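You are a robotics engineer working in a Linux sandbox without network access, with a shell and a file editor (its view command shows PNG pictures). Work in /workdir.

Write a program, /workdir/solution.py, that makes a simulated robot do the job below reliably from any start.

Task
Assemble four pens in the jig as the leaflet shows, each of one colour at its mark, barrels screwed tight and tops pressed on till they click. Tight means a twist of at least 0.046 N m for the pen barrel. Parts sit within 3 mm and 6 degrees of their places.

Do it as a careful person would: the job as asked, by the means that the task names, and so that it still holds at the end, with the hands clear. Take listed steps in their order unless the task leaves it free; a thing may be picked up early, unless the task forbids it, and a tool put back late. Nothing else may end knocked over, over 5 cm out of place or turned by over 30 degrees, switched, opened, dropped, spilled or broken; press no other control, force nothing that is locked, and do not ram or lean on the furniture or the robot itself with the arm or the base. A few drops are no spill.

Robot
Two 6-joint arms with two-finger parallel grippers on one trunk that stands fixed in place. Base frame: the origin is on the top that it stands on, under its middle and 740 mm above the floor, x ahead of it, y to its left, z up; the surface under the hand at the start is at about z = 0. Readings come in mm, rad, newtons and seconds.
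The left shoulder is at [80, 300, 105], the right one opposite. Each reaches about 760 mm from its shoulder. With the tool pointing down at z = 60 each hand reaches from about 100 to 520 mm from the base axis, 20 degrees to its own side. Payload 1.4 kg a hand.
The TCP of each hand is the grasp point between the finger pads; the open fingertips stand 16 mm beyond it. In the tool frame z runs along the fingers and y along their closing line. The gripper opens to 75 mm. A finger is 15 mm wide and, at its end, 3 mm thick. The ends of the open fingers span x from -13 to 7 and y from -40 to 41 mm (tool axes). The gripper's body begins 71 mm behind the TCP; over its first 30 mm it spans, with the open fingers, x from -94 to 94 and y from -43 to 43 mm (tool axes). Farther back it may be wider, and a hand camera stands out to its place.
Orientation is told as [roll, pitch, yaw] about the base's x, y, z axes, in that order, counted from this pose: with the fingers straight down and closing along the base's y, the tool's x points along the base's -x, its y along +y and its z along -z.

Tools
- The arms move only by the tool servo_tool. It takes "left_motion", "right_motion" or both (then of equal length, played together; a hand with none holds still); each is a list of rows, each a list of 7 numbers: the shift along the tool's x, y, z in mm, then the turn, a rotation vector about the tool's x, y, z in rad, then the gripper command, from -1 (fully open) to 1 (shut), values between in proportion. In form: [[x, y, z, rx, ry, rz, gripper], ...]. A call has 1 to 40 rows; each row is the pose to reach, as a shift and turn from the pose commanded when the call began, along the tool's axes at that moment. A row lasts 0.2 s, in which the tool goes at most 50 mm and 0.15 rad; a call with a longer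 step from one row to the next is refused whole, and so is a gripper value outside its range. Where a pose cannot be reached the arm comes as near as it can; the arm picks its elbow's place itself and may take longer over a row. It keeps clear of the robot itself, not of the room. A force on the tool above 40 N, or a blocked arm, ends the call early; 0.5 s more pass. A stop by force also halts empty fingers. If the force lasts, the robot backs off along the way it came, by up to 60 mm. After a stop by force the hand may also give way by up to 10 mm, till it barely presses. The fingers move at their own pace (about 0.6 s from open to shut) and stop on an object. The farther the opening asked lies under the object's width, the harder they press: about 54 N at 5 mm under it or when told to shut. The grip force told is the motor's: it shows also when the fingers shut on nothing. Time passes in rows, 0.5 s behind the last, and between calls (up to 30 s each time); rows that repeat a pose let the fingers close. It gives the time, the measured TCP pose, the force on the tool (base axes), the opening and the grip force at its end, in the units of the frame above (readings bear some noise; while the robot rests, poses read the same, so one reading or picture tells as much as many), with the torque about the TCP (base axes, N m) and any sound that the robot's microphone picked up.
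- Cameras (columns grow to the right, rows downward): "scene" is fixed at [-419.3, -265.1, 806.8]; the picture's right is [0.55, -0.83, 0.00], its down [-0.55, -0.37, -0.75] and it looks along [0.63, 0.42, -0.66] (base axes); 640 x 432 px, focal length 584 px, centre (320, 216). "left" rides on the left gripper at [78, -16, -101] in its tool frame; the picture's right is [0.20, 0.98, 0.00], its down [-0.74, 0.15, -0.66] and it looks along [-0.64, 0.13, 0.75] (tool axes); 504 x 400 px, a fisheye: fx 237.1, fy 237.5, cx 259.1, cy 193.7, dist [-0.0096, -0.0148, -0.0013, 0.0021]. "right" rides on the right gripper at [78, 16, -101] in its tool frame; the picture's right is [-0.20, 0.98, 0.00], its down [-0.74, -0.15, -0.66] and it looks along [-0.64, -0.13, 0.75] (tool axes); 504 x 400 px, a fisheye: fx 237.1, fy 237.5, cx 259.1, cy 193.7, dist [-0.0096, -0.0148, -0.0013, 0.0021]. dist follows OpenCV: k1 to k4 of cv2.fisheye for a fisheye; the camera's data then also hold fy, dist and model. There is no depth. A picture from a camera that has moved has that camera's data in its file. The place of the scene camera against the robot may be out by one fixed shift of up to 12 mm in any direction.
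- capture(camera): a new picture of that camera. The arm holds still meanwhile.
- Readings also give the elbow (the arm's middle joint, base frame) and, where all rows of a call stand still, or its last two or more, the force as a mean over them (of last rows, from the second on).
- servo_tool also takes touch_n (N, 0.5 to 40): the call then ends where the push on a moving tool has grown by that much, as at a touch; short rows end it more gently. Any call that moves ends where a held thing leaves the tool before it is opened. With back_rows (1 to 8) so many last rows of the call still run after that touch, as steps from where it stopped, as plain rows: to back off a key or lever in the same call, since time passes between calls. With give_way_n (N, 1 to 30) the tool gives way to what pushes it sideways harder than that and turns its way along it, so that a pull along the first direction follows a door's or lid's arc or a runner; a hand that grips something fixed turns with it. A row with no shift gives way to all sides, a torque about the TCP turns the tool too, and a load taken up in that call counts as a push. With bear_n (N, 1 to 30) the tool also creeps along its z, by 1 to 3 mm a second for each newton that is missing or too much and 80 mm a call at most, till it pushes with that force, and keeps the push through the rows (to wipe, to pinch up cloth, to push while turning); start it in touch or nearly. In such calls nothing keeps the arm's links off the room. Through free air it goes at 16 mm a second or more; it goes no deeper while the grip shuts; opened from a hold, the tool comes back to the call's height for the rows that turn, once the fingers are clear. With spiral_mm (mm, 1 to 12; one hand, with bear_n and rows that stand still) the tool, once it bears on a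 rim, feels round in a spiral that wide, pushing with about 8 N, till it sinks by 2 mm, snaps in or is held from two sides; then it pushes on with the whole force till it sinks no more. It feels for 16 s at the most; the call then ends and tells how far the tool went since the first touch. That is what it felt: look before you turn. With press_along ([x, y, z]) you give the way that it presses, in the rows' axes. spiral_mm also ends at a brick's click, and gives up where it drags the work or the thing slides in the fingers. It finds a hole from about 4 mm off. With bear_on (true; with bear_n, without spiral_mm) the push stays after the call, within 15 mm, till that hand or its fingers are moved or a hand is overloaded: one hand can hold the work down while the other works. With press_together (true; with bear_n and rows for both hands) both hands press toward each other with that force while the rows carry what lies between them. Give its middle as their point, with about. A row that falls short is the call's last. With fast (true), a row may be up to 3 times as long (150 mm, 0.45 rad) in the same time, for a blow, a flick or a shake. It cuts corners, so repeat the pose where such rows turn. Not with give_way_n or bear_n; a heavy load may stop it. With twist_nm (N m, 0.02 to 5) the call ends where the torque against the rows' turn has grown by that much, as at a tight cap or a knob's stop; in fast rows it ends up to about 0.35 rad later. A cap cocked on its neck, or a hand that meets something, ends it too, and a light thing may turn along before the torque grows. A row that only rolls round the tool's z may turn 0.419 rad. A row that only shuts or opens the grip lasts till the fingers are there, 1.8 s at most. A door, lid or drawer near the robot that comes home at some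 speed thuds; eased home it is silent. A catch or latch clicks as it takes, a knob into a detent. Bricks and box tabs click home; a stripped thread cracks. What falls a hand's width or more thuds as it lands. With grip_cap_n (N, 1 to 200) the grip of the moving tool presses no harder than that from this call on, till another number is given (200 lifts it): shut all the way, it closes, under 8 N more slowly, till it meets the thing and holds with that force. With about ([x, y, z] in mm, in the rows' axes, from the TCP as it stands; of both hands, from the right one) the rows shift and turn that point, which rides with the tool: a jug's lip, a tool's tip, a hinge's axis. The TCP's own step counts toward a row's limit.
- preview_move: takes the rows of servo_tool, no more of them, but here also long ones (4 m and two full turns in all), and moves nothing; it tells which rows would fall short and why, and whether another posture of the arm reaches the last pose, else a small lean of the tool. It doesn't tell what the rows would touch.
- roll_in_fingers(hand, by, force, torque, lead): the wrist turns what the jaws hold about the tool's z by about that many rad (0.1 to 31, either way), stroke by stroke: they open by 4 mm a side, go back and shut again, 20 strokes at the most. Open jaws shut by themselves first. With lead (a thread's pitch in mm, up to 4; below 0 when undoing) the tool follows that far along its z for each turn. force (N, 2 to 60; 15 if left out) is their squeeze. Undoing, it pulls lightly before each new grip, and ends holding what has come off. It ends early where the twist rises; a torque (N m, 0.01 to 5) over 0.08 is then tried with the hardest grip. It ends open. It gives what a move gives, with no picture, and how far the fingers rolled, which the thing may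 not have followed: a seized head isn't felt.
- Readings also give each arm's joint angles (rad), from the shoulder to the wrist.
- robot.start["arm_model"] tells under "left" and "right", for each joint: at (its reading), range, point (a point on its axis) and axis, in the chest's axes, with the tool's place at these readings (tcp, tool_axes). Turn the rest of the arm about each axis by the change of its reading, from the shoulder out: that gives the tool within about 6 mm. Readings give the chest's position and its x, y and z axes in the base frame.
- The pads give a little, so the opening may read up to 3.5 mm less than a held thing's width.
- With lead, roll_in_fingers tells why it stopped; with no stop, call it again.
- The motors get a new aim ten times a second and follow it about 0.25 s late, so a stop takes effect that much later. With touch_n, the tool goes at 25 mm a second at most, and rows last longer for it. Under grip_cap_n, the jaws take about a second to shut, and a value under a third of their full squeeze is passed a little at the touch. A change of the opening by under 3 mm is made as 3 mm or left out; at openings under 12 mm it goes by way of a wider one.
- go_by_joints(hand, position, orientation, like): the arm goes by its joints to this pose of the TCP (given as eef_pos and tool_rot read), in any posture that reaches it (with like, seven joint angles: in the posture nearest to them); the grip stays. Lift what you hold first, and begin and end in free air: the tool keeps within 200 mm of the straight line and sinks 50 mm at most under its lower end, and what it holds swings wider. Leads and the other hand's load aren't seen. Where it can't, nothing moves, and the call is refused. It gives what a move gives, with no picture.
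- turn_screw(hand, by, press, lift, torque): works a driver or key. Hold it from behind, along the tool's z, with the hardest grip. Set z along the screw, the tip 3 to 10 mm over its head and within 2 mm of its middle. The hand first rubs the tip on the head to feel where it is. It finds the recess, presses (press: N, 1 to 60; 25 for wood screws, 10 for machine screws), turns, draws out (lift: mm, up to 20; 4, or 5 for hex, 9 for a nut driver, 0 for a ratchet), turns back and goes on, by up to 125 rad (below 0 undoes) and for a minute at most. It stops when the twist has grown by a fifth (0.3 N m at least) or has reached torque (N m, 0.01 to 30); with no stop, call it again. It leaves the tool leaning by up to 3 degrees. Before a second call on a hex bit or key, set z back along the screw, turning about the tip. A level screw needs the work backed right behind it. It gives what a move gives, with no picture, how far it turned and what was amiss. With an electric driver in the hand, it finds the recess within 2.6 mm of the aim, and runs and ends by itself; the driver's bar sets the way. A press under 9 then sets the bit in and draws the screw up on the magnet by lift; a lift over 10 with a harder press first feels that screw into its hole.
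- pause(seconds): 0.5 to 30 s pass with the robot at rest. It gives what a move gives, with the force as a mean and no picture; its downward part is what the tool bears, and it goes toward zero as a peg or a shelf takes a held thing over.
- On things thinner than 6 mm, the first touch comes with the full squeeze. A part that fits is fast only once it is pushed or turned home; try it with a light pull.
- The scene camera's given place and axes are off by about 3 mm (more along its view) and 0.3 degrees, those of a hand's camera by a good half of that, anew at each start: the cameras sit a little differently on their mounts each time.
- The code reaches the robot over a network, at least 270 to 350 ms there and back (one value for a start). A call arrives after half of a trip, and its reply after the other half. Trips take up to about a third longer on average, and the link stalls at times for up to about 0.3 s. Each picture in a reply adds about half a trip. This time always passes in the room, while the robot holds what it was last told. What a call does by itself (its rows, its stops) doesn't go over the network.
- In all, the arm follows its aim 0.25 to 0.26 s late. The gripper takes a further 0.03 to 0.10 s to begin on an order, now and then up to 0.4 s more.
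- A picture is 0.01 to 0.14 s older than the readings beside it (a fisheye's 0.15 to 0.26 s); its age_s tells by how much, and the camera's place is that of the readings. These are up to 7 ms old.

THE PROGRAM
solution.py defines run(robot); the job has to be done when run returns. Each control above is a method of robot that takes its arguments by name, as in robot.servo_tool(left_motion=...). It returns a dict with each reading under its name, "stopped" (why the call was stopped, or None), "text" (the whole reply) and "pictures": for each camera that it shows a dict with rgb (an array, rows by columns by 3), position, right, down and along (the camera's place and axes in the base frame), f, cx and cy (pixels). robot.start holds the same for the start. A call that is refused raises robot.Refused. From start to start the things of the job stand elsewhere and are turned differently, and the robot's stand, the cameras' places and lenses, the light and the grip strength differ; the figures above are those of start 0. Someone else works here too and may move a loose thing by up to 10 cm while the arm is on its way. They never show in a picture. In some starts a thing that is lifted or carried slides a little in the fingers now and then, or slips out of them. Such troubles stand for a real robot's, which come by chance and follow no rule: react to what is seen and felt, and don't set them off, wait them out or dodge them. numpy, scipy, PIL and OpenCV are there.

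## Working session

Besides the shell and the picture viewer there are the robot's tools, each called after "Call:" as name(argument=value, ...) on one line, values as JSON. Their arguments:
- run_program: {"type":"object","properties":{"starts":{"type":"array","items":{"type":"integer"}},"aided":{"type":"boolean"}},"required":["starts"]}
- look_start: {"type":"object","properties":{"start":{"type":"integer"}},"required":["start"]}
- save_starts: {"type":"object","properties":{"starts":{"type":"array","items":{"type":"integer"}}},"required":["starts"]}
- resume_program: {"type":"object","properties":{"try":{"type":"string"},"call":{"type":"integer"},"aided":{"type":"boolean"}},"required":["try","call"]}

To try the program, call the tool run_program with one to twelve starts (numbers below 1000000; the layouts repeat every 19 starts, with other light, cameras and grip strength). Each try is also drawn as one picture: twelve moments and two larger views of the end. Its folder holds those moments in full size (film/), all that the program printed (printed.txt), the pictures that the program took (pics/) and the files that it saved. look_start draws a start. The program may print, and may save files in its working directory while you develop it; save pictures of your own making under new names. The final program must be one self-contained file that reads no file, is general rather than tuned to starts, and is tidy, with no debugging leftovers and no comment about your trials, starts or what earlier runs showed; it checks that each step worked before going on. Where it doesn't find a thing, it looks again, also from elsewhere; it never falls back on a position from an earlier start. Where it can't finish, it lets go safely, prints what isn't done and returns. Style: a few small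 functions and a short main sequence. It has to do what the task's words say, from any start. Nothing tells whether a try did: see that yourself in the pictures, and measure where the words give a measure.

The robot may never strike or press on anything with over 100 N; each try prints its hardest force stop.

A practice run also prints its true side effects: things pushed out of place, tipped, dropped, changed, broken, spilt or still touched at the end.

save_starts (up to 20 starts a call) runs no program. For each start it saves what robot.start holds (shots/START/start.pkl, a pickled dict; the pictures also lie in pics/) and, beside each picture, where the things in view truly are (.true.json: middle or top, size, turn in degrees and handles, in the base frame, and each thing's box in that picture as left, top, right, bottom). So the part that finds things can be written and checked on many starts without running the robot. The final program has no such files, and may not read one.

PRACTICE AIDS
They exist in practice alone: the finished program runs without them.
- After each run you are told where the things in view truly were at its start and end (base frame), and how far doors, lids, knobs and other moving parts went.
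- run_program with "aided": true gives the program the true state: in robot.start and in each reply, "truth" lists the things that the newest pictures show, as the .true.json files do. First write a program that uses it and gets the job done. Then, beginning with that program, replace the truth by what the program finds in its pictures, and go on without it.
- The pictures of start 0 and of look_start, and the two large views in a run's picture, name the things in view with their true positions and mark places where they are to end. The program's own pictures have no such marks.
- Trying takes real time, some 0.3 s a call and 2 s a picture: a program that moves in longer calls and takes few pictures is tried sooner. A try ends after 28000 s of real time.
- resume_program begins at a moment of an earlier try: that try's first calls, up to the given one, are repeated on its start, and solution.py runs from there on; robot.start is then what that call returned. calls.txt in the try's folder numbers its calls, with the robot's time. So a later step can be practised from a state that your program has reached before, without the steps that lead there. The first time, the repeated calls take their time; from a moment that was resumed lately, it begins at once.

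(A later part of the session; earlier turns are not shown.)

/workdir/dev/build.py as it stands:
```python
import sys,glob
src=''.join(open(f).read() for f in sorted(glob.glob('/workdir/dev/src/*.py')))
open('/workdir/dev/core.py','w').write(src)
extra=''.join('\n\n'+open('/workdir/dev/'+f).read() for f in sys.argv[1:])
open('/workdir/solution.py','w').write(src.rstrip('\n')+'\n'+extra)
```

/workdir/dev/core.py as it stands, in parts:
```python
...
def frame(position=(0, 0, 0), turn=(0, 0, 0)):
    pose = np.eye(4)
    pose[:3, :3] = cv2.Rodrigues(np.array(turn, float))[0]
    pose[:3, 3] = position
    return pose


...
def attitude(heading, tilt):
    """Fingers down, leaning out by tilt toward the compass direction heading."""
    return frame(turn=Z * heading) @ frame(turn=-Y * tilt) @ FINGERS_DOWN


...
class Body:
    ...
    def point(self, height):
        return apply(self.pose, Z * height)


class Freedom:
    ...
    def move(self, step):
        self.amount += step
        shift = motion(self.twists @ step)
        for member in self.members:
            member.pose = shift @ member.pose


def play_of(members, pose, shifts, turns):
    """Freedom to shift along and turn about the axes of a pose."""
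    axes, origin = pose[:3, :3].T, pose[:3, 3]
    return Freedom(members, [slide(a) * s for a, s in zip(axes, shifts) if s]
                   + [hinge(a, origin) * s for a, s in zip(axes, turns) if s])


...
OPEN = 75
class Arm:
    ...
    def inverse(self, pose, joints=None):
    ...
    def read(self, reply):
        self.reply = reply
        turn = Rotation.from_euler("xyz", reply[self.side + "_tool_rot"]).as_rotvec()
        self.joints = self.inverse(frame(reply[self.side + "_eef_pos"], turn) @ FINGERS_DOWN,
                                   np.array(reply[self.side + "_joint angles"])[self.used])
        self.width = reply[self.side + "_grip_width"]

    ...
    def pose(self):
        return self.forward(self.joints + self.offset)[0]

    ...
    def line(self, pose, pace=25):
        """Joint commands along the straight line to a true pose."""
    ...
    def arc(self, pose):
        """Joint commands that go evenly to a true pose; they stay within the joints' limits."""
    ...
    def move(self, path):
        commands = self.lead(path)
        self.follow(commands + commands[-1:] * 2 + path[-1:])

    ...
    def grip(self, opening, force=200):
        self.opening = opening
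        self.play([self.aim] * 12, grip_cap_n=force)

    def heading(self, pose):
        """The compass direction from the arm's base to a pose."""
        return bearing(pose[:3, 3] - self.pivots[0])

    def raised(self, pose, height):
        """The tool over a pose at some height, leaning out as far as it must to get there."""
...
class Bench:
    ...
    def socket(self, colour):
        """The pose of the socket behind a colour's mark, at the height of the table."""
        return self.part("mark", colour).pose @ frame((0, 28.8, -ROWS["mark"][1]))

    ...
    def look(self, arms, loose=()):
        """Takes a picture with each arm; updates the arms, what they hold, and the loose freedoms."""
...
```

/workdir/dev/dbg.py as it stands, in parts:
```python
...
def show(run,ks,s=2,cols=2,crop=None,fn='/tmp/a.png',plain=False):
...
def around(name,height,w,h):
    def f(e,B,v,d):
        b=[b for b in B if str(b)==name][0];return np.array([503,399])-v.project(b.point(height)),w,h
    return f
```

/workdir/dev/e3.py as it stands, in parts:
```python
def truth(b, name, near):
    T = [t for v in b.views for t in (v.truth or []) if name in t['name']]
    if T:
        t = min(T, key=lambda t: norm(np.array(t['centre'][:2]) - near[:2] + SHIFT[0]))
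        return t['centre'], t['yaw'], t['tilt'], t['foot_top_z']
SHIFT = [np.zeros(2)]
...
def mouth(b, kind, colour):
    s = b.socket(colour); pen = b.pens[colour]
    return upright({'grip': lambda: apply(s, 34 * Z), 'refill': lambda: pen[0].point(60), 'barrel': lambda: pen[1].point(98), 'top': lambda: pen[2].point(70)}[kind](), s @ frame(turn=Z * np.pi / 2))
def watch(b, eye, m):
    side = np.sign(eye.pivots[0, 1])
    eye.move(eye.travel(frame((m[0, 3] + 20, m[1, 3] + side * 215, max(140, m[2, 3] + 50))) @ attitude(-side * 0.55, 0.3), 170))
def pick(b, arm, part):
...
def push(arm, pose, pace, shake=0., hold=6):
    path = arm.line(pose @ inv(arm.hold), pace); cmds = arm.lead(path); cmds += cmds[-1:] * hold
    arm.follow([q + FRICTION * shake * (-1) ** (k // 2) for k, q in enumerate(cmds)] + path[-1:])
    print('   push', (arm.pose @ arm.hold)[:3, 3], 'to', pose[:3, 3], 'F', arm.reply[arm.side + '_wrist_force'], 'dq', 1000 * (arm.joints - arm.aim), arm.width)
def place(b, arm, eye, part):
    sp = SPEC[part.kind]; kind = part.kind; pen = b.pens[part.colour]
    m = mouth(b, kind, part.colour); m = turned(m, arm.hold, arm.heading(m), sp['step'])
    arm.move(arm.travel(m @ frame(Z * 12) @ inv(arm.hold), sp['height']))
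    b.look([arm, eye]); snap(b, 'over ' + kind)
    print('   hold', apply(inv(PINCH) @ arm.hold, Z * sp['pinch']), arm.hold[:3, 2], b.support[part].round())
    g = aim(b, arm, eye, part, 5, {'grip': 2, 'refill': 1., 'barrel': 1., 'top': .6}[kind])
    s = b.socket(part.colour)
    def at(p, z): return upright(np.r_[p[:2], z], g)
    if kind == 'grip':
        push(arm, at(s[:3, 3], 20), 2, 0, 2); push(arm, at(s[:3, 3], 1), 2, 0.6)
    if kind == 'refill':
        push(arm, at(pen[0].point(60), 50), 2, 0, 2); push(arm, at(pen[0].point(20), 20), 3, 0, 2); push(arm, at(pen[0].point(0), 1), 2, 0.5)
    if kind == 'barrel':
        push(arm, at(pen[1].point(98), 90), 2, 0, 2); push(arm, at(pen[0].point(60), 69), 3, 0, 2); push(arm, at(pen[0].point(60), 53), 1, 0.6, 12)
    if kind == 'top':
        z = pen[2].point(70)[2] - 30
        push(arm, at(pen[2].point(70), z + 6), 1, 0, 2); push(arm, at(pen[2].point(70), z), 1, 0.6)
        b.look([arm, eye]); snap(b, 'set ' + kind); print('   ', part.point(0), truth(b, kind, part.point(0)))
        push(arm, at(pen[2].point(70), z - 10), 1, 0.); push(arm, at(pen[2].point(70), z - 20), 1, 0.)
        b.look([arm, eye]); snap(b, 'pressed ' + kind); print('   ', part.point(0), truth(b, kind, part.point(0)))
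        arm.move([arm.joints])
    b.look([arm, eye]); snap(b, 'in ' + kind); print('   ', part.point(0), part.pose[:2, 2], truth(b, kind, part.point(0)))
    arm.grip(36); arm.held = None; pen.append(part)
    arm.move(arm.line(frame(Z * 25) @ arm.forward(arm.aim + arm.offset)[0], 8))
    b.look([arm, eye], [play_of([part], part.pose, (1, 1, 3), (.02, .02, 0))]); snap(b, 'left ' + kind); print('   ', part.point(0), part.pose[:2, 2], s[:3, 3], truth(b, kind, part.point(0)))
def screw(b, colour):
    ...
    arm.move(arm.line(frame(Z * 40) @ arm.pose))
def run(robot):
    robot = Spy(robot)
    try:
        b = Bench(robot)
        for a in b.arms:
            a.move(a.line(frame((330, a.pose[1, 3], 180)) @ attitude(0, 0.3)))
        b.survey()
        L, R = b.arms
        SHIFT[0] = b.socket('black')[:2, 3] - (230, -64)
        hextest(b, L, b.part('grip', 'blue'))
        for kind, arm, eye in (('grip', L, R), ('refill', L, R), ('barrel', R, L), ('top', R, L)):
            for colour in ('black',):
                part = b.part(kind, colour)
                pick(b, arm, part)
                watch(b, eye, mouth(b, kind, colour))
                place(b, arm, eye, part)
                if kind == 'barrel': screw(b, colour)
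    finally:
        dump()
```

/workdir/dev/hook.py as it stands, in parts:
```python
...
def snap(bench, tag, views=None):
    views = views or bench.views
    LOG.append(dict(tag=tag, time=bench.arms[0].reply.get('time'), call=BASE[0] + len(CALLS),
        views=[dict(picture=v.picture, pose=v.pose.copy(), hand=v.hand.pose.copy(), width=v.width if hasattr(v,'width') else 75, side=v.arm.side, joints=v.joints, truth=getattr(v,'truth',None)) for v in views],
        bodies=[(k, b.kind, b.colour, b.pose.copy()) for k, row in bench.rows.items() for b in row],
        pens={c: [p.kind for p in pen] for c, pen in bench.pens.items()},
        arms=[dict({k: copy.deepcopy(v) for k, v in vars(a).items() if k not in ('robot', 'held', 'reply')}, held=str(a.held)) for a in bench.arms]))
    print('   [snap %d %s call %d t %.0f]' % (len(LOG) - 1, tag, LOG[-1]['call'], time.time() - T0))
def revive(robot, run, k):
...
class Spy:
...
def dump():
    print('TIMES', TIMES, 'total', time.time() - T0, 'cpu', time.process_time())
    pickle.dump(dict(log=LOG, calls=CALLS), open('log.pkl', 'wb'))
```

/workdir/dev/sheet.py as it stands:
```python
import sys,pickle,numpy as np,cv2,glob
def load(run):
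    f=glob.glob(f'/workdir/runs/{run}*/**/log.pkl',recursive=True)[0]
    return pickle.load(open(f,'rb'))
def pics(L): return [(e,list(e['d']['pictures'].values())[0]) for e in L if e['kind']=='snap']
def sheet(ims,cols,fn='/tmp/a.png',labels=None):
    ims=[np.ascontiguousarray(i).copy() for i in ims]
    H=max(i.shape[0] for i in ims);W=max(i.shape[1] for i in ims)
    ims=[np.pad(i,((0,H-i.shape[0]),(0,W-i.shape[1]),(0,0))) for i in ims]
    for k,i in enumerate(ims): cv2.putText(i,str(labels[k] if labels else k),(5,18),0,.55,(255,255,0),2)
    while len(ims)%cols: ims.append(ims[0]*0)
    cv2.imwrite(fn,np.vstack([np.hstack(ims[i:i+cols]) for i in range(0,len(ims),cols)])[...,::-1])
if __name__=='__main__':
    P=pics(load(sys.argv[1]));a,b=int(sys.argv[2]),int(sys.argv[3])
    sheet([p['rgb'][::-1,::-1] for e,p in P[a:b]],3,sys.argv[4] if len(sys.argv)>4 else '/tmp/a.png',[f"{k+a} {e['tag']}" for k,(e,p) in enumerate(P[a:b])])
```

Call:
run_program(starts=[0], aided=true)

```text
start 0: the program crashed; ended at 292 s after 109 calls; force stops 0; side effects: none; picture: runs/008_start0/film.png
truly, at the start (base frame, mm): pen grip middle [305.0, 205.0, 33.0], turned -90.0 degrees; ink refill middle [254.0, 264.0, 52.0], turned -90.0 degrees; pen grip middle [205.0, 205.0, 33.0], turned -80.0 degrees; ink refill middle [354.0, 264.0, 52.0], turned -90.0 degrees; pen grip middle [355.0, 205.0, 33.0], turned -70.0 degrees; pen grip middle [255.0, 205.0, 33.0], turned -60.0 degrees; ink refill middle [304.0, 264.0, 52.0], turned -90.0 degrees; pen barrel middle [355.0, -160.0, 38.0], turned -90.0 degrees; pen top middle [205.0, -232.0, 42.0], turned -90.0 degrees; pen barrel middle [255.0, -160.0, 38.0], turned -90.0 degrees; pen top middle [305.0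, -232.0, 42.0], turned -90.0 degrees; pen barrel middle [305.0, -160.0, 38.0], turned -90.0 degrees; pen top middle [255.0, -232.0, 42.0], turned -90.0 degrees; pen barrel middle [205.0, -160.0, 38.0], turned -90.0 degrees; pen top middle [355.0, -232.0, 42.0], turned -90.0 degrees; large thumb nut middle [280.0, 430.0, 16.0], turned 90.0 degrees
truly, at the end (base frame, mm): pen grip middle [305.0, 205.0, 33.0], turned -71.0 degrees; ink refill middle [254.0, 264.0, 52.0], turned -90.0 degrees; pen grip middle [205.0, 205.0, 33.0], turned -80.0 degrees; ink refill middle [354.0, 264.0, 52.0], turned -90.0 degrees; pen grip middle [355.0, 205.0, 33.0], turned -70.0 degrees; ink refill middle [204.0, 264.0, 52.0], turned -90.0 degrees; pen grip middle [230.0, -64.0, 34.0], turned -90.0 degrees; ink refill middle [230.0, -62.0, 67.0], turned -125.0 degrees; pen barrel middle [355.0, -160.0, 38.0], turned -90.0 degrees; pen top middle [205.0, -232.0, 42.0], turned -90.0 degrees; pen barrel middle [255.0, -160.0, 38.0], turned -90.0 degrees; pen top middle [305.0, -232.0, 42.0], turned -90.0 degrees; pen barrel middle [305.0, -160.0, 38.0], turned -90.0 degrees; pen top middle [255.0, -232.0, 42.0], turned -90.0 degrees; pen barrel middle [205.0, -160.0, 38.0], turned -90.0 degrees; pen top middle [355.0, -232.0, 42.0], turned -90.0 degrees
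k refill tilt 15.0 heading -29.0
   [snap 10 hover refill call 83 t 225]
   [ -0.7    2.3  -39.87] [ 15.6    1.6  -17.16 -44.22  15.73  -8.14]
   [snap 11 at refill call 85 t 230]
   [ 0.61  0.18 -0.89] [ 14.95   1.33 -15.72 -45.25  15.43  -7.84] 58.0
   width 4.7 22.9
   [snap 12 over refill call 95 t 247]
   hold [ 0.48 -0.25 -1.07] [-0.26 -0.01 -0.97] 34.0
      read [-0.35  0.33  0.43]
   [snap 13 aim refill call 98 t 253]
   miss [0.57 1.04 0.15] lean [-0. -0.] hold [ 0.39 -0.28 -1.06] 35.0 [241.53 -65.51  66.05]
   push [241.69 -64.42  46.82] to [241.53 -65.51  50.  ] F [2.3, -2.6, 0.7] dq [ 0.74 12.21 -6.25  6.03  4.13  1.86] 4.7
   push [241.39 -64.97  17.58] to [241.62 -66.08  20.  ] F [1.0, -2.9, 1.0] dq [ 1.52  9.3  -4.78  5.44  4.26  2.63] 4.7
   push [242.48 -65.89  16.5 ] to [241.66 -66.37   1.  ] F [-1.3, 1.7, 4.9] dq [ -1.35 -32.52 -12.26  21.76   2.03   1.79] 4.7
   [snap 14 in refill call 103 t 267]
    [242.5  -65.14  16.69] [-0.01  0.02] ([230.0, -62.0, 67.0], -125.0, 2, [18.0, 116.0])
   [snap 15 left refill call 107 t 272]
    [242.11 -65.48  16.68] [-0.02  0.03] [241.4 -66.2  -0. ] ([230.0, -62.0, 67.0], -125.0, 2, [18.0, 116.0])
PICK black barrel tilt 10.0 heading 40.0
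   TEXT 109 ['right hand out of reach, approached as far as the arm can: row 8 (row 8: the arm would meet the other arm; short by 7.0 mm and 0.017 rad)']
TIMES {'servo_tool': [70, 209.63649487495422, 949], 'capture': [39, 42.620773792266846, 0]} total 274.7780954837799 cpu 23.562043212
Traceback (most recent call last):
  File "solution.py", line 930, in run
    pick(b, arm, part)
    ~~~~^^^^^^^^^^^^^^
  File "solution.py", line 826, in pick
    arm.move(arm.travel(frame(Z * 35) @ grasp(), 170))
             ~~~~~~~~~~^^^^^^^^^^^^^^^^^^^^^^^^^^^^^^
  File "solution.py", line 530, in travel
    self.move(self.arc(self.raised(pose, height)))
    ~~~~~~~~~^^^^^^^^^^^^^^^^^^^^^^^^^^^^^^^^^^^^^
  File "solution.py", line 500, in move
    self.follow(commands + commands[-1:] * 2 + path[-1:])
    ~~~~~~~~~~~^^^^^^^^^^^^^^^^^^^^^^^^^^^^^^^^^^^^^^^^^^
  File "solution.py", line 496, in follow
    raise Trouble(f"the {self.side} arm did not get through: {self.reply['stopped'] or 'out of reach'}")
<run_path>.Trouble: the right arm did not get through: out of reach
```

```bash
cd /workdir; head -70 runs/008_start0/printed.txt; cd dev; python3 -c "
from dbg import *
show('008',[12,13,14,15],s=3,cols=4,crop=around('black grip',80,160,200))"
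```

```text
   [snap 0 survey call 16 t 48]
mark [213.65  18.15] -90.7 ['blue', 'red', 'green', 'black'] 
barrel [ 290.28 -162.76] -0.8 ['black', 'red', 'green', 'blue'] 
refill [295.59 263.01] -1.0 ['green', 'blue', 'black', 'red'] 
grip [294.99 202.85] -0.9 ['red', 'black', 'blue', 'green'] [ 9.56 30.43  0.5  14.16]
top [ 289.48 -232.81] -0.9 ['blue', 'green', 'red', 'black'] 
left [ 16.06   5.85 -16.09 -40.86  22.06  -3.25]
right [-12.64   4.36  -6.84 -15.35  30.05  34.79]
left [ 11.23   1.49 -14.58 -45.98  16.73 -10.11]
right [-15.96   4.26  -5.75 -20.05  25.09  34.49]
left [ 14.42   2.98 -17.74 -47.12  11.63  -8.28]
right [-16.32   7.45  -8.82 -20.13  11.59  37.6 ]
mount [-0.38 -0.92  0.15]
mount [ 4.93  2.31 -2.94]
HEX heading 0.6 true 0.0 0.0 width 12.4 11.9 ([305.0, 205.0, 33.0], -90.0, 0, [3.0, 63.0])
HEX heading 8.7 true 0.0 23.0 width 12.7 12.8 ([305.0, 205.0, 33.0], -67.0, 0, [3.0, 63.0])
HEX heading 16.3 true 23.0 19.0 width 12.4 11.9 ([305.0, 204.0, 33.0], -71.0, 1, [3.0, 63.0])
HEX heading 30.3 true 19.0 19.0 width 13.2 12.7 ([305.0, 204.0, 33.0], -71.0, 0, [3.0, 63.0])
PICK black grip tilt 6.0 heading -30.0
   [snap 1 hover grip call 49 t 137]
   [  1.6   -2.9  -36.14] [ 14.5    0.11 -12.61 -48.54  18.06 -10.04]
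   [snap 2 at grip call 51 t 142]
   [-0.54 -1.79 -1.3 ] [ 12.08   1.22 -13.54 -47.24  17.83 -10.22] 24.0
   [snap 3 at grip call 53 t 147]
   [-0.24 -1.15  0.76] [  8.07   1.24 -13.01 -48.09  15.22 -12.79] 26.0
   [snap 4 at grip call 55 t 152]
   [-0.67 -0.16  0.41] [ 11.99  -1.18 -10.73 -49.19  16.63 -11.55] 28.0
   width 12.4 20.1
   [snap 5 over grip call 65 t 180]
   hold [-1.11  0.05  0.07] [-0.08  0.   -1.  ] 29.0
      read [ 1.12  0.16 -0.32]
   [snap 6 aim grip call 68 t 189]
   miss [ 3.1   1.7  -0.73] lean [ 0.01 -0.01] hold [-1.06  0.07  0.23] 31.0 [241.4 -66.2  34. ]
      read [ 0.09  1.15 -3.42]
   [snap 7 aim grip call 71 t 198]
   miss [-0.72  0.87 -3.1 ] lean [ 0.   -0.01] hold [-1.18  0.08 -0.15] 29.0 [241.4 -66.2  34. ]
   push [240.23 -65.37  17.  ] to [241.4 -66.2  20. ] F [1.3, -2.1, -0.6] dq [ 2.83  6.87  1.5   0.73  1.95 -1.2 ] 12.2
   push [241.29 -66.1    3.56] to [241.4 -66.2   1. ] F [-1.7, 3.5, -0.3] dq [  2.63 -10.44   6.24  -2.58   4.88   0.55] 12.2
   [snap 8 in grip call 75 t 212]
    [242.13 -66.61   3.91] [-0.01  0.01] ([230.0, -64.0, 34.0], -91.0, 0, [4.0, 64.0])
   [snap 9 left grip call 79 t 217]
    [241.75 -66.35   5.95] [-0.    0.01] [241.4 -66.2  -0. ] ([230.0, -64.0, 34.0], -91.0, 0, [4.0, 64.0])
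PICK black refill tilt 15.0 heading -29.0
   [snap 10 hover refill call 83 t 225]
   [ -0.7    2.3  -39.87] [ 15.6    1.6  -17.16 -44.22  15.73  -8.14]
   [snap 11 at refill call 85 t 230]
   [ 0.61  0.18 -0.89] [ 14.95   1.33 -15.72 -45.25  15.43  -7.84] 58.0
   width 4.7 22.9
   [snap 12 over refill call 95 t 247]
   hold [ 0.48 -0.25 -1.07] [-0.26 -0.01 -0.97] 34.0
      read [-0.35  0.33  0.43]
   [snap 13 aim refill call 98 t 253]
   miss [0.57 1.04 0.15] lean [-0. -0.] hold [ 0.39 -0.28 -1.06] 35.0 [241.53 -65.51  66.05]
   push [241.69 -64.42  46.82] to [241.53 -65.51  50.  ] F [2.3, -2.6, 0.7] dq [ 0.74 12.21 -6.25  6.03  4.13  1.86] 4.7
   push [241.39 -64.97  17.58] to [241.62 -66.08  20.  ] F [1.0, -2.9, 1.0] dq [ 1.52  9.3  -4.78  5.44  4.26  2.63] 4.7
   push [242.48 -65.89  16.5 ] to [241.66 -66.37   1.  ] F [-1.3, 1.7, 4.9] dq [ -1.35 -32.52 -12.26  21.76   2.03   1.79] 4.7
   [snap 14 in refill call 103 t 267]
    [242.5  -65.14  16.69] [-0.01  0.02] ([230.0, -62.0, 67.0], -125.0, 2, [18.0, 116.0])
   [snap 15 left refill call 107 t 272]
    [242.11 -65.48  16.68] [-0.02  0.03] [241.4 -66.2  -0. ] ([230.0, -62.0, 67.0], -125.0, 2, [18.0, 116.0])
PICK black barrel tilt 10.0 heading 40.0
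   TEXT 109 ['right hand out of reach, approached as far as the arm can: row 8 (row 8: the arm would meet the other arm; short by 7.0 mm and 0.017 rad)']
TIMES {'servo_tool': [70, 209.63649487495422, 949], 'capture': [39, 42.620773792266846, 0]} total 274.7780954837799 cpu 23.562043212
Traceback (most recent call last):
  File "solution.py", line 930, in run
    pick(b, arm, part)
```

View /tmp/a.png

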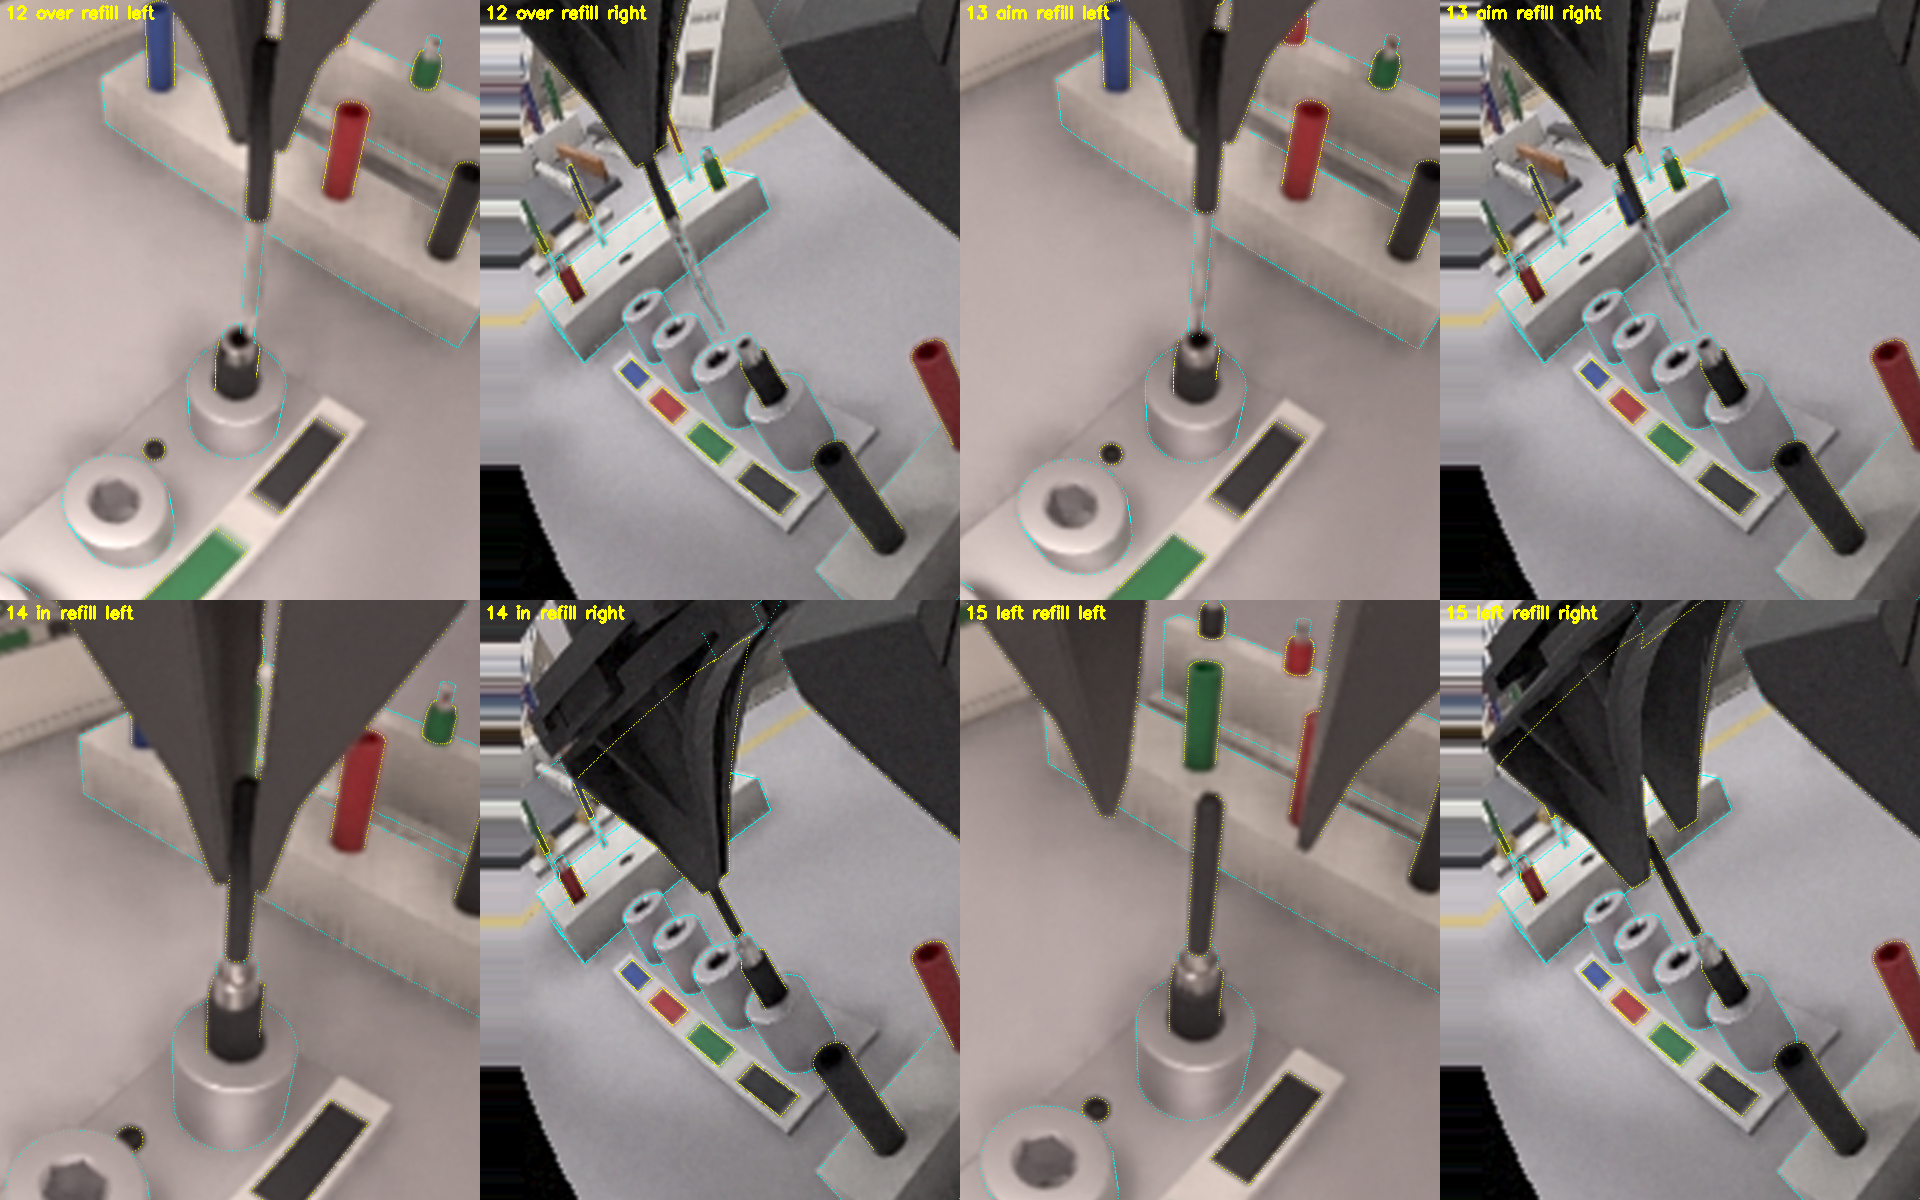

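```bash
cd /workdir/dev; python3 - <<'E'
s=open('/workdir/dev/e3.py').read()
i=s.index('def run(robot)')
s=s[:i]+'''def run(robot):
    robot = Spy(robot)
    try:
        b = revive(robot, '008', 15)
        L, R = b.arms
        SHIFT[0] = b.socket('black')[:2, 3] - (230, -64)
        watch(b, L, mouth(b, 'barrel', 'black'))
        for kind, arm, eye in (('barrel', R, L), ('top', R, L)):
            for colour in ('black',):
                part = b.part(kind, colour)
                pick(b, arm, part)
                place(b, arm, eye, part)
                if kind == 'barrel': screw(b, colour)
    finally:
        dump()
'''
s=s.replace("push(arm, at(pen[1].point(98), 90), 2, 0, 2); push(arm, at(pen[0].point(60), 69), 3, 0, 2); push(arm, at(pen[0].point(60), 53), 1, 0.6, 12)",
"push(arm, at(pen[1].point(98), 104), 2, 0, 2); push(arm, at(pen[0].point(60), 72), 3, 0, 2); b.look([arm, eye]); snap(b, 'half'); push(arm, at(pen[0].point(60), 53), 1, 0.6, 12)")
open('/workdir/dev/e4.py','w').write(s)
E
python3 build.py hook.py e4.py
```

```text
(no output)
```

Call:
resume_program(try="008_start0", call=107, aided=true)

```text
start 0: the program crashed; ended at 532 s after 56 calls; force stops 0; side effects: none; picture: runs/009_start0/film.png
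truly, at the start (base frame, mm): pen grip middle [305.0, 205.0, 33.0], turned -90.0 degrees; ink refill middle [254.0, 264.0, 52.0], turned -90.0 degrees; pen grip middle [205.0, 205.0, 33.0], turned -80.0 degrees; ink refill middle [354.0, 264.0, 52.0], turned -90.0 degrees; pen grip middle [355.0, 205.0, 33.0], turned -70.0 degrees; pen grip middle [255.0, 205.0, 33.0], turned -60.0 degrees; ink refill middle [304.0, 264.0, 52.0], turned -90.0 degrees; pen barrel middle [355.0, -160.0, 38.0], turned -90.0 degrees; pen top middle [205.0, -232.0, 42.0], turned -90.0 degrees; pen barrel middle [255.0, -160.0, 38.0], turned -90.0 degrees; pen top middle [305.0, -232.0, 42.0], turned -90.0 degrees; pen barrel middle [305.0, -160.0, 38.0], turned -90.0 degrees; pen top middle [255.0, -232.0, 42.0], turned -90.0 degrees; pen barrel middle [205.0, -160.0, 38.0], turned -90.0 degrees; pen top middle [355.0, -232.0, 42.0], turned -90.0 degrees; large thumb nut middle [280.0, 430.0, 16.0], turned 90.0 degrees
truly, at the end (base frame, mm): pen grip middle [305.0, 205.0, 33.0], turned -71.0 degrees; ink refill middle [254.0, 264.0, 52.0], turned -90.0 degrees; pen grip middle [205.0, 205.0, 33.0], turned -80.0 degrees; ink refill middle [354.0, 264.0, 52.0], turned -90.0 degrees; pen grip middle [355.0, 205.0, 33.0], turned -70.0 degrees; ink refill middle [204.0, 264.0, 52.0], turned -90.0 degrees; pen grip middle [230.0, -64.0, 34.0], turned -90.0 degrees; pen barrel middle [355.0, -160.0, 38.0], turned -90.0 degrees; pen top middle [205.0, -232.0, 42.0], turned -90.0 degrees; pen barrel middle [255.0, -160.0, 38.0], turned -90.0 degrees; pen top middle [305.0, -232.0, 42.0], turned -90.0 degrees; pen barrel middle [305.0, -160.0, 38.0], turned -90.0 degrees; pen top middle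 [255.0, -232.0, 42.0], turned -90.0 degrees; pen barrel middle [228.0, -61.0, 94.0], turned 178.0 degrees; pen top middle [355.0, -232.0, 42.0], turned -90.0 degrees; leaflet middle [544.0, -29.0, 133.0], turned -99.0 degrees
opped': 'the grip shut on nothing', 'time': 517.0, 'fingers rolled': 0.017, 'strokes': 1, 'pictures': {}}
   [snap 10 screwed call 153 t 341]
    [240.98 -65.23  59.1 ] [-0.02  0.04] ([229.0, -60.0, 94.0], 178.0, 3, [58.0, 129.0])
   STOP roll_in_fingers the jaws are shut, and hold nothing
['time: 520.5', 'fingers rolled: 0.0', 'strokes: 0', 'stopped: the jaws are shut, and hold nothing'] [-0.03, 0.04, -0.01] 0.1 [244.87 -76.8   87.13] {'stopped': 'the jaws are shut, and hold nothing', 'time': 520.5, 'fingers rolled': 0.0, 'strokes': 0, 'pictures': {}}
   [snap 11 screwed call 156 t 345]
    [240.79 -64.92  59.08] [-0.03  0.05] ([228.0, -61.0, 94.0], 178.0, 3, [58.0, 129.0])
   STOP roll_in_fingers the jaws are shut, and hold nothing
['time: 524.1', 'fingers rolled: 0.0', 'strokes: 0', 'stopped: the jaws are shut, and hold nothing'] [-0.05, 0.04, 0.0] 0.1 [244.67 -76.9   86.59] {'stopped': 'the jaws are shut, and hold nothing', 'time': 524.1, 'fingers rolled': 0.0, 'strokes': 0, 'pictures': {}}
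   [snap 12 screwed call 159 t 350]
    [240.73 -64.79  59.08] [-0.03  0.05] ([228.0, -61.0, 94.0], 178.0, 3, [58.0, 129.0])
   STOP roll_in_fingers the jaws are shut, and hold nothing
['time: 527.6', 'fingers rolled: 0.0', 'strokes: 0', 'stopped: the jaws are shut, and hold nothing'] [-0.04, 0.02, 0.02] 0.1 [244.5  -76.81  86.4 ] {'stopped': 'the jaws are shut, and hold nothing', 'time': 527.6, 'fingers rolled': 0.0, 'strokes': 0, 'pictures': {}}
   [snap 13 screwed call 162 t 354]
    [240.68 -64.75  59.09] [-0.03  0.05] ([228.0, -61.0, 94.0], 178.0, 3, [58.0, 129.0])
TIMES {'servo_tool': [25, 70.11032962799072, 341], 'capture': [26, 27.195716381072998, 0], 'roll_in_fingers': [5, 73.35220313072205, 0]} total 355.90117144584656 cpu 6.2379916
Traceback (most recent call last):
  File "solution.py", line 929, in run
    if kind == 'barrel': screw(b, colour)
                         ~~~~~^^^^^^^^^^^
  File "solution.py", line 901, in screw
    arm.move(arm.line(arm.raised(arm.pose, arm.pose[2, 3] + 35), 8))
                      ~~~~~~~~~~^^^^^^^^^^^^^^^^^^^^^^^^^^^^^^^
  File "solution.py", line 525, in raised
    raise Trouble(f"the {self.side} arm cannot reach over {pose[:2, 3].round()}")
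<run_path>.Trouble: the right arm cannot reach over [245. -77.]
```

```bash
cd /workdir; head -60 runs/009_start0/printed.txt | cut -c1-600; cd dev; python3 -c "
from dbg import *
show('009',[3,4,5,6,7,8,9,10],s=3,cols=6,crop=around('black grip',90,110,180))"
```

```text
PICK black barrel tilt 10.0 heading 40.0
   [snap 0 hover barrel call 114 t 190]
   [  0.35   2.54 -32.95] [-15.35   2.81  -6.86 -17.23  27.97  34.07]
   [snap 1 at barrel call 116 t 194]
   [-1.35  0.7  -0.38] [-17.56   5.22  -9.54 -15.14  27.45  29.02] 65.0
   width 12.8 23.3
   [snap 2 over barrel call 123 t 211]
   hold [-1.07 -0.14 -0.83] [-0.18  0.   -0.98] 107.0
      read [ 0.37  1.07 -0.69]
      read [-1.21 -0.34 -0.68]
      read [0.5  0.49 0.95]
   [snap 3 aim barrel call 128 t 232]
   miss [0.01 0.64 0.73] lean [-0. -0.] hold [-1.12 -0.21 -0.79] 107.0 [240.11 -63.12 114.85]
   push [239.95 -63.48 102.35] to [240.11 -63.12 104.  ] F [1.0, 2.2, 0.4] dq [ 0.88  3.8   2.39 -0.83  1.11 -1.76] 12.7
   push [241.04 -65.01  69.88] to [241.41 -65.    72.  ] F [-0.1, 2.3, -0.2] dq [ 2.    3.98  4.04 -3.57  1.87  2.3 ] 12.7
   [snap 4 half call 132 t 241]
   push [240.98 -65.94  58.93] to [241.48 -65.07  53.  ] F [-0.9, -0.6, 3.0] dq [  0.72 -20.32  -1.35   7.79   1.38  -0.42] 12.7
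   [snap 5 in barrel call 135 t 252]
    [241.34 -66.38  59.17] [-0.01 -0.01] ([230.0, -64.0, 94.0], -77.0, 0, [59.0, 129.0])
   [snap 6 left barrel call 139 t 258]
    [241.33 -66.26  59.55] [-0.01 -0.01] [241.4 -66.2  -0. ] ([230.0, -64.0, 94.0], -77.0, 0, [59.0, 129.0])
   [snap 7 hover screw call 144 t 264]
   [snap 8 at screw call 147 t 269]
   [0.76 0.67 0.  ] [-13.63   4.56  -7.53 -15.41  31.2   37.37] 116.0
['time: 447.4', 'fingers rolled: 1.902', 'strokes: 4'] [-0.01, -0.05, 0.08] 75.0 [242.37 -69.7  106.91] {'stopped': None, 'time': 447.4, 'fingers rolled': 1.902, 'strokes': 4, 'pictures': {}}
   [snap 9 screwed call 150 t 305]
    [241.49 -65.77  59.12] [-0.01  0.03] ([230.0, -62.0, 94.0], -176.0, 2, [59.0, 129.0])
   STOP roll_in_fingers the grip shut on nothing
['time: 517.0', 'fingers rolled: 0.017', 'strokes: 1', 'stopped: the grip shut on nothing'] [-0.04, 0.06, -0.04] 0.1 [244.38 -76.24  87.33] {'stopped': 'the grip shut on nothing', 'time': 517.0, 'fingers rolled': 0.017, 'strokes': 1, 'pictures': {}}
   [snap 10 screwed call 153 t 341]
    [240.98 -65.23  59.1 ] [-0.02  0.04] ([229.0, -60.0, 94.0], 178.0, 3, [58.0, 129.0])
   STOP roll_in_fingers the jaws are shut, and hold nothing
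['time: 520.5', 'fingers rolled: 0.0', 'strokes: 0', 'stopped: the jaws are shut, and hold nothing'] [-0.03, 0.04, -0.01] 0.1 [244.87 -76.8   87.13] {'stopped': 'the jaws are shut, and hold nothing', 'time': 520.5, 'fingers rolled': 0.0, 'strokes': 0, 'pictures': {}}
   [snap 11 screwed call 156 t 345]
    [240.79 -64.92  59.08] [-0.03  0.05] ([228.0, -61.0, 94.0], 178.0, 3, [58.0, 129.0])
   STOP roll_in_fingers the jaws are shut, and hold nothing
['time: 524.1', 'fingers rolled: 0.0', 'strokes: 0', 'stopped: the jaws are shut, and hold nothing'] [-0.05, 0.04, 0.0] 0.1 [244.67 -76.9   86.59] {'stopped': 'the jaws are shut, and hold nothing', 'time': 524.1, 'fingers rolled': 0.0, 'strokes': 0, 'pictures': {}}
   [snap 12 screwed call 159 t 350]
    [240.73 -64.79  59.08] [-0.03  0.05] ([228.0, -61.0, 94.0], 178.0, 3, [58.0, 129.0])
   STOP roll_in_fingers the jaws are shut, and hold nothing
['time: 527.6', 'fingers rolled: 0.0', 'strokes: 0', 'stopped: the jaws are shut, and hold nothing'] [-0.04, 0.02, 0.02] 0.1 [244.5  -76.81  86.4 ] {'stopped': 'the jaws are shut, and hold nothing', 'time': 527.6, 'fingers rolled': 0.0, 'strokes': 0, 'pictures': {}}
   [snap 13 screwed call 162 t 354]
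    [240.68 -64.75  59.09] [-0.03  0.05] ([228.0, -61.0, 94.0], 178.0, 3, [58.0, 129.0])
TIMES {'servo_tool': [25, 70.11032962799072, 341], 'capture': [26, 27.195716381072998, 0], 'roll_in_fingers': [5, 73.35220313072205, 0]} total 355.90117144584656 cpu 6.2379916
Traceback (most recent call last):
  File "solution.py", line 929, in run
    if kind == 'barrel': screw(b, colour)
                         ~~~~~^^^^^^^^^^^
  File "solution.py", line 901, in screw
    arm.move(arm.line(arm.raised(arm.pose, arm.pose[2, 3] + 35), 8))
                      ~~~~~~~~~~^^^^^^^^^^^^^^^^^^^^^^^^^^^^^^^
  File "solution.py", line 525, in raised
    raise Trouble(f"the {self.side} arm cannot reach over {pose[:2, 3].round()}")
<run_path>.Trouble: the right arm cannot reach over [245. -77.]
```

View /tmp/a.png

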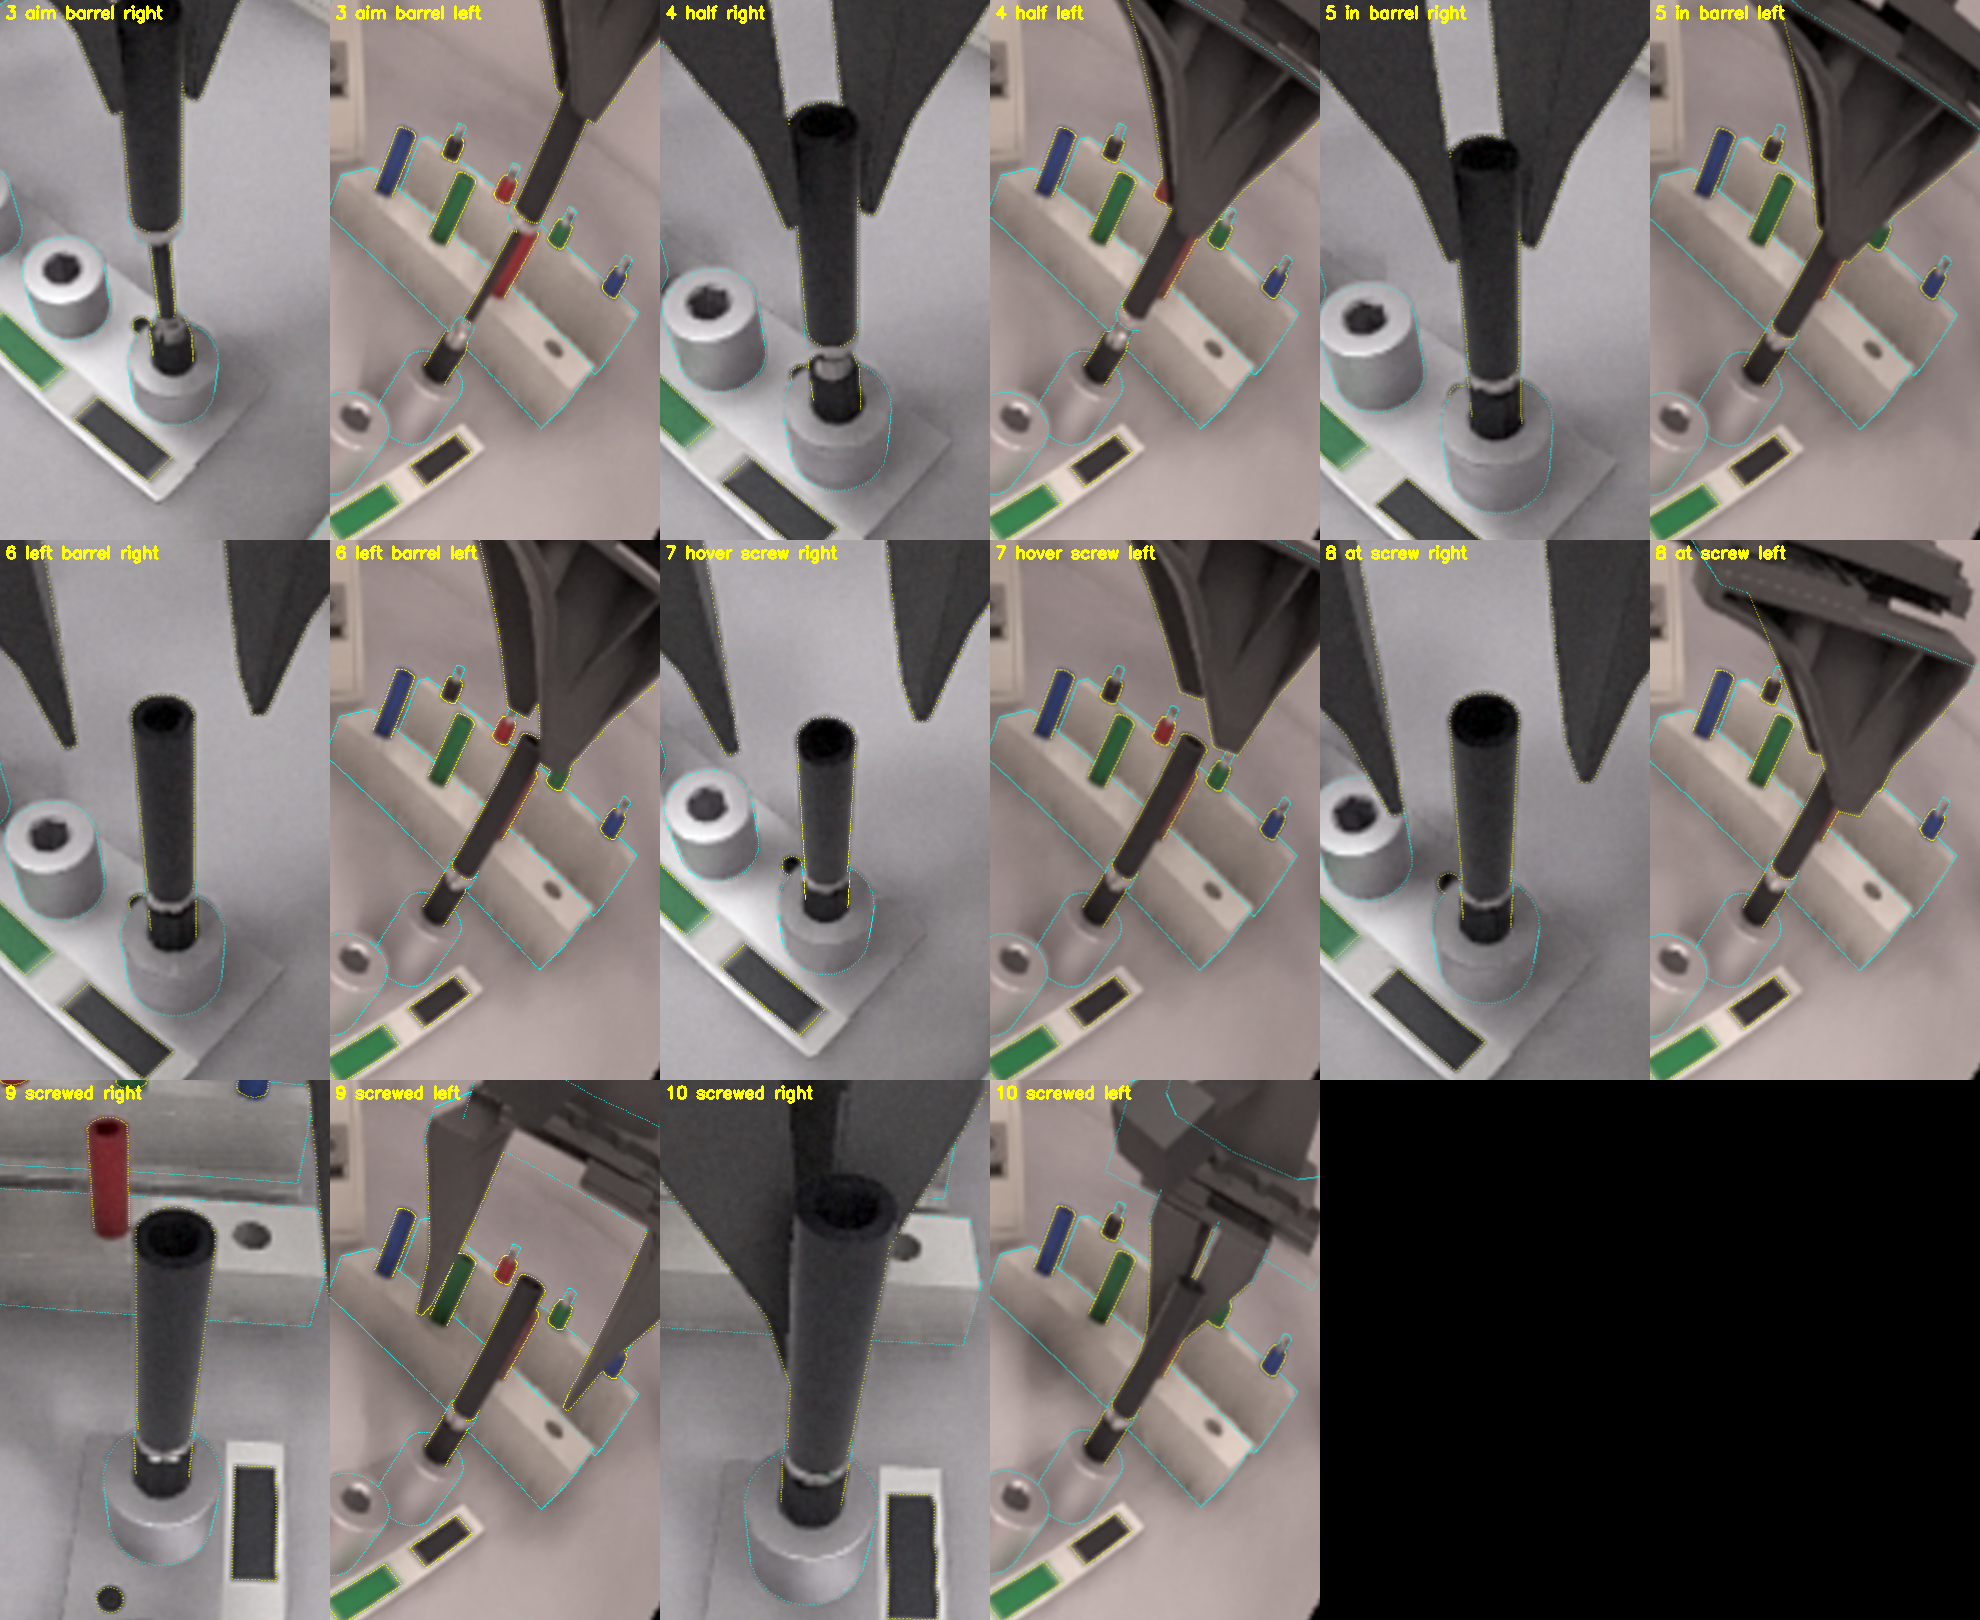

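```bash
cd /workdir/dev; python3 - <<'E'
s=open('/workdir/dev/e4.py').read()
i=s.index('def run(robot)')
s=s[:i]+'''def raw(arm, rolls, openings, **kw):
    rows = [[0, 0, 0, 0, 0, float(r), 1 - 2 * o / OPEN] for r, o in zip(rolls, openings)]
    t = arm.reply.get('time', 0)
    arm.read(arm.robot.servo_tool(**{arm.side + '_motion': rows}, **kw)); arm.opening = openings[-1]
    arm.command = arm.command @ frame(turn=Z * rolls[-1]); arm.aim = arm.inverse(arm.command, arm.joints)
    r = arm.reply
    print('    raw dt %.1f' % (r['time'] - t), 'T', r[arm.side + '_ft_torque'], 'F', r[arm.side + '_wrist_force'], 'w', arm.width, r[arm.side + '_gripper_force'], 'dq', 1000 * (arm.joints - arm.aim), arm.pose[:3, 3], 'j6 %.2f' % arm.joints[5])
def run(robot):
    robot = Spy(robot)
    try:
        b = revive(robot, '009', 8)
        L, R = b.arms
        SHIFT[0] = b.socket('black')[:2, 3] - (230, -64)
        arm = R; part = b.part('barrel', 'black')
        raw(arm, np.linspace(0, 1.5, 5)[1:], [24] * 4)
        turn = np.linspace(0, 3, 9)[1:]
        raw(arm, -turn, [24] * 8); raw(arm, turn, [24] * 8)
        for k in range(14):
            raw(arm, np.r_[0, -turn, [-3] * 3, turn - 3], [24] * 9 + [0] * 11, grip_cap_n=8)
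            if k % 2 == 0 or k > 8:
                b.look([L], [play_of([part], part.pose, (0, 0, 2), (0, 0, 0))]); snap(b, 'stroke'); print('   ', part.point(0), truth(b, 'barrel', part.point(0)))
        arm.grip(36)
        arm.move(arm.line(arm.raised(arm.pose, arm.pose[2, 3] + 35), 8))
        part = b.part('top', 'black')
        pick(b, arm, part)
        place(b, arm, L, part)
    finally:
        dump()
'''
s=s.replace("arm.move(arm.line(arm.raised(arm.pose, arm.pose[2, 3] + 35), 8))\n        part","arm.move(arm.arc(frame(arm.pose[:3, 3]) @ attitude(arm.heading(arm.pose), 0)))\n        part")
open('/workdir/dev/e5.py','w').write(s)
E
python3 build.py hook.py e5.py
```

```text
(no output)
```

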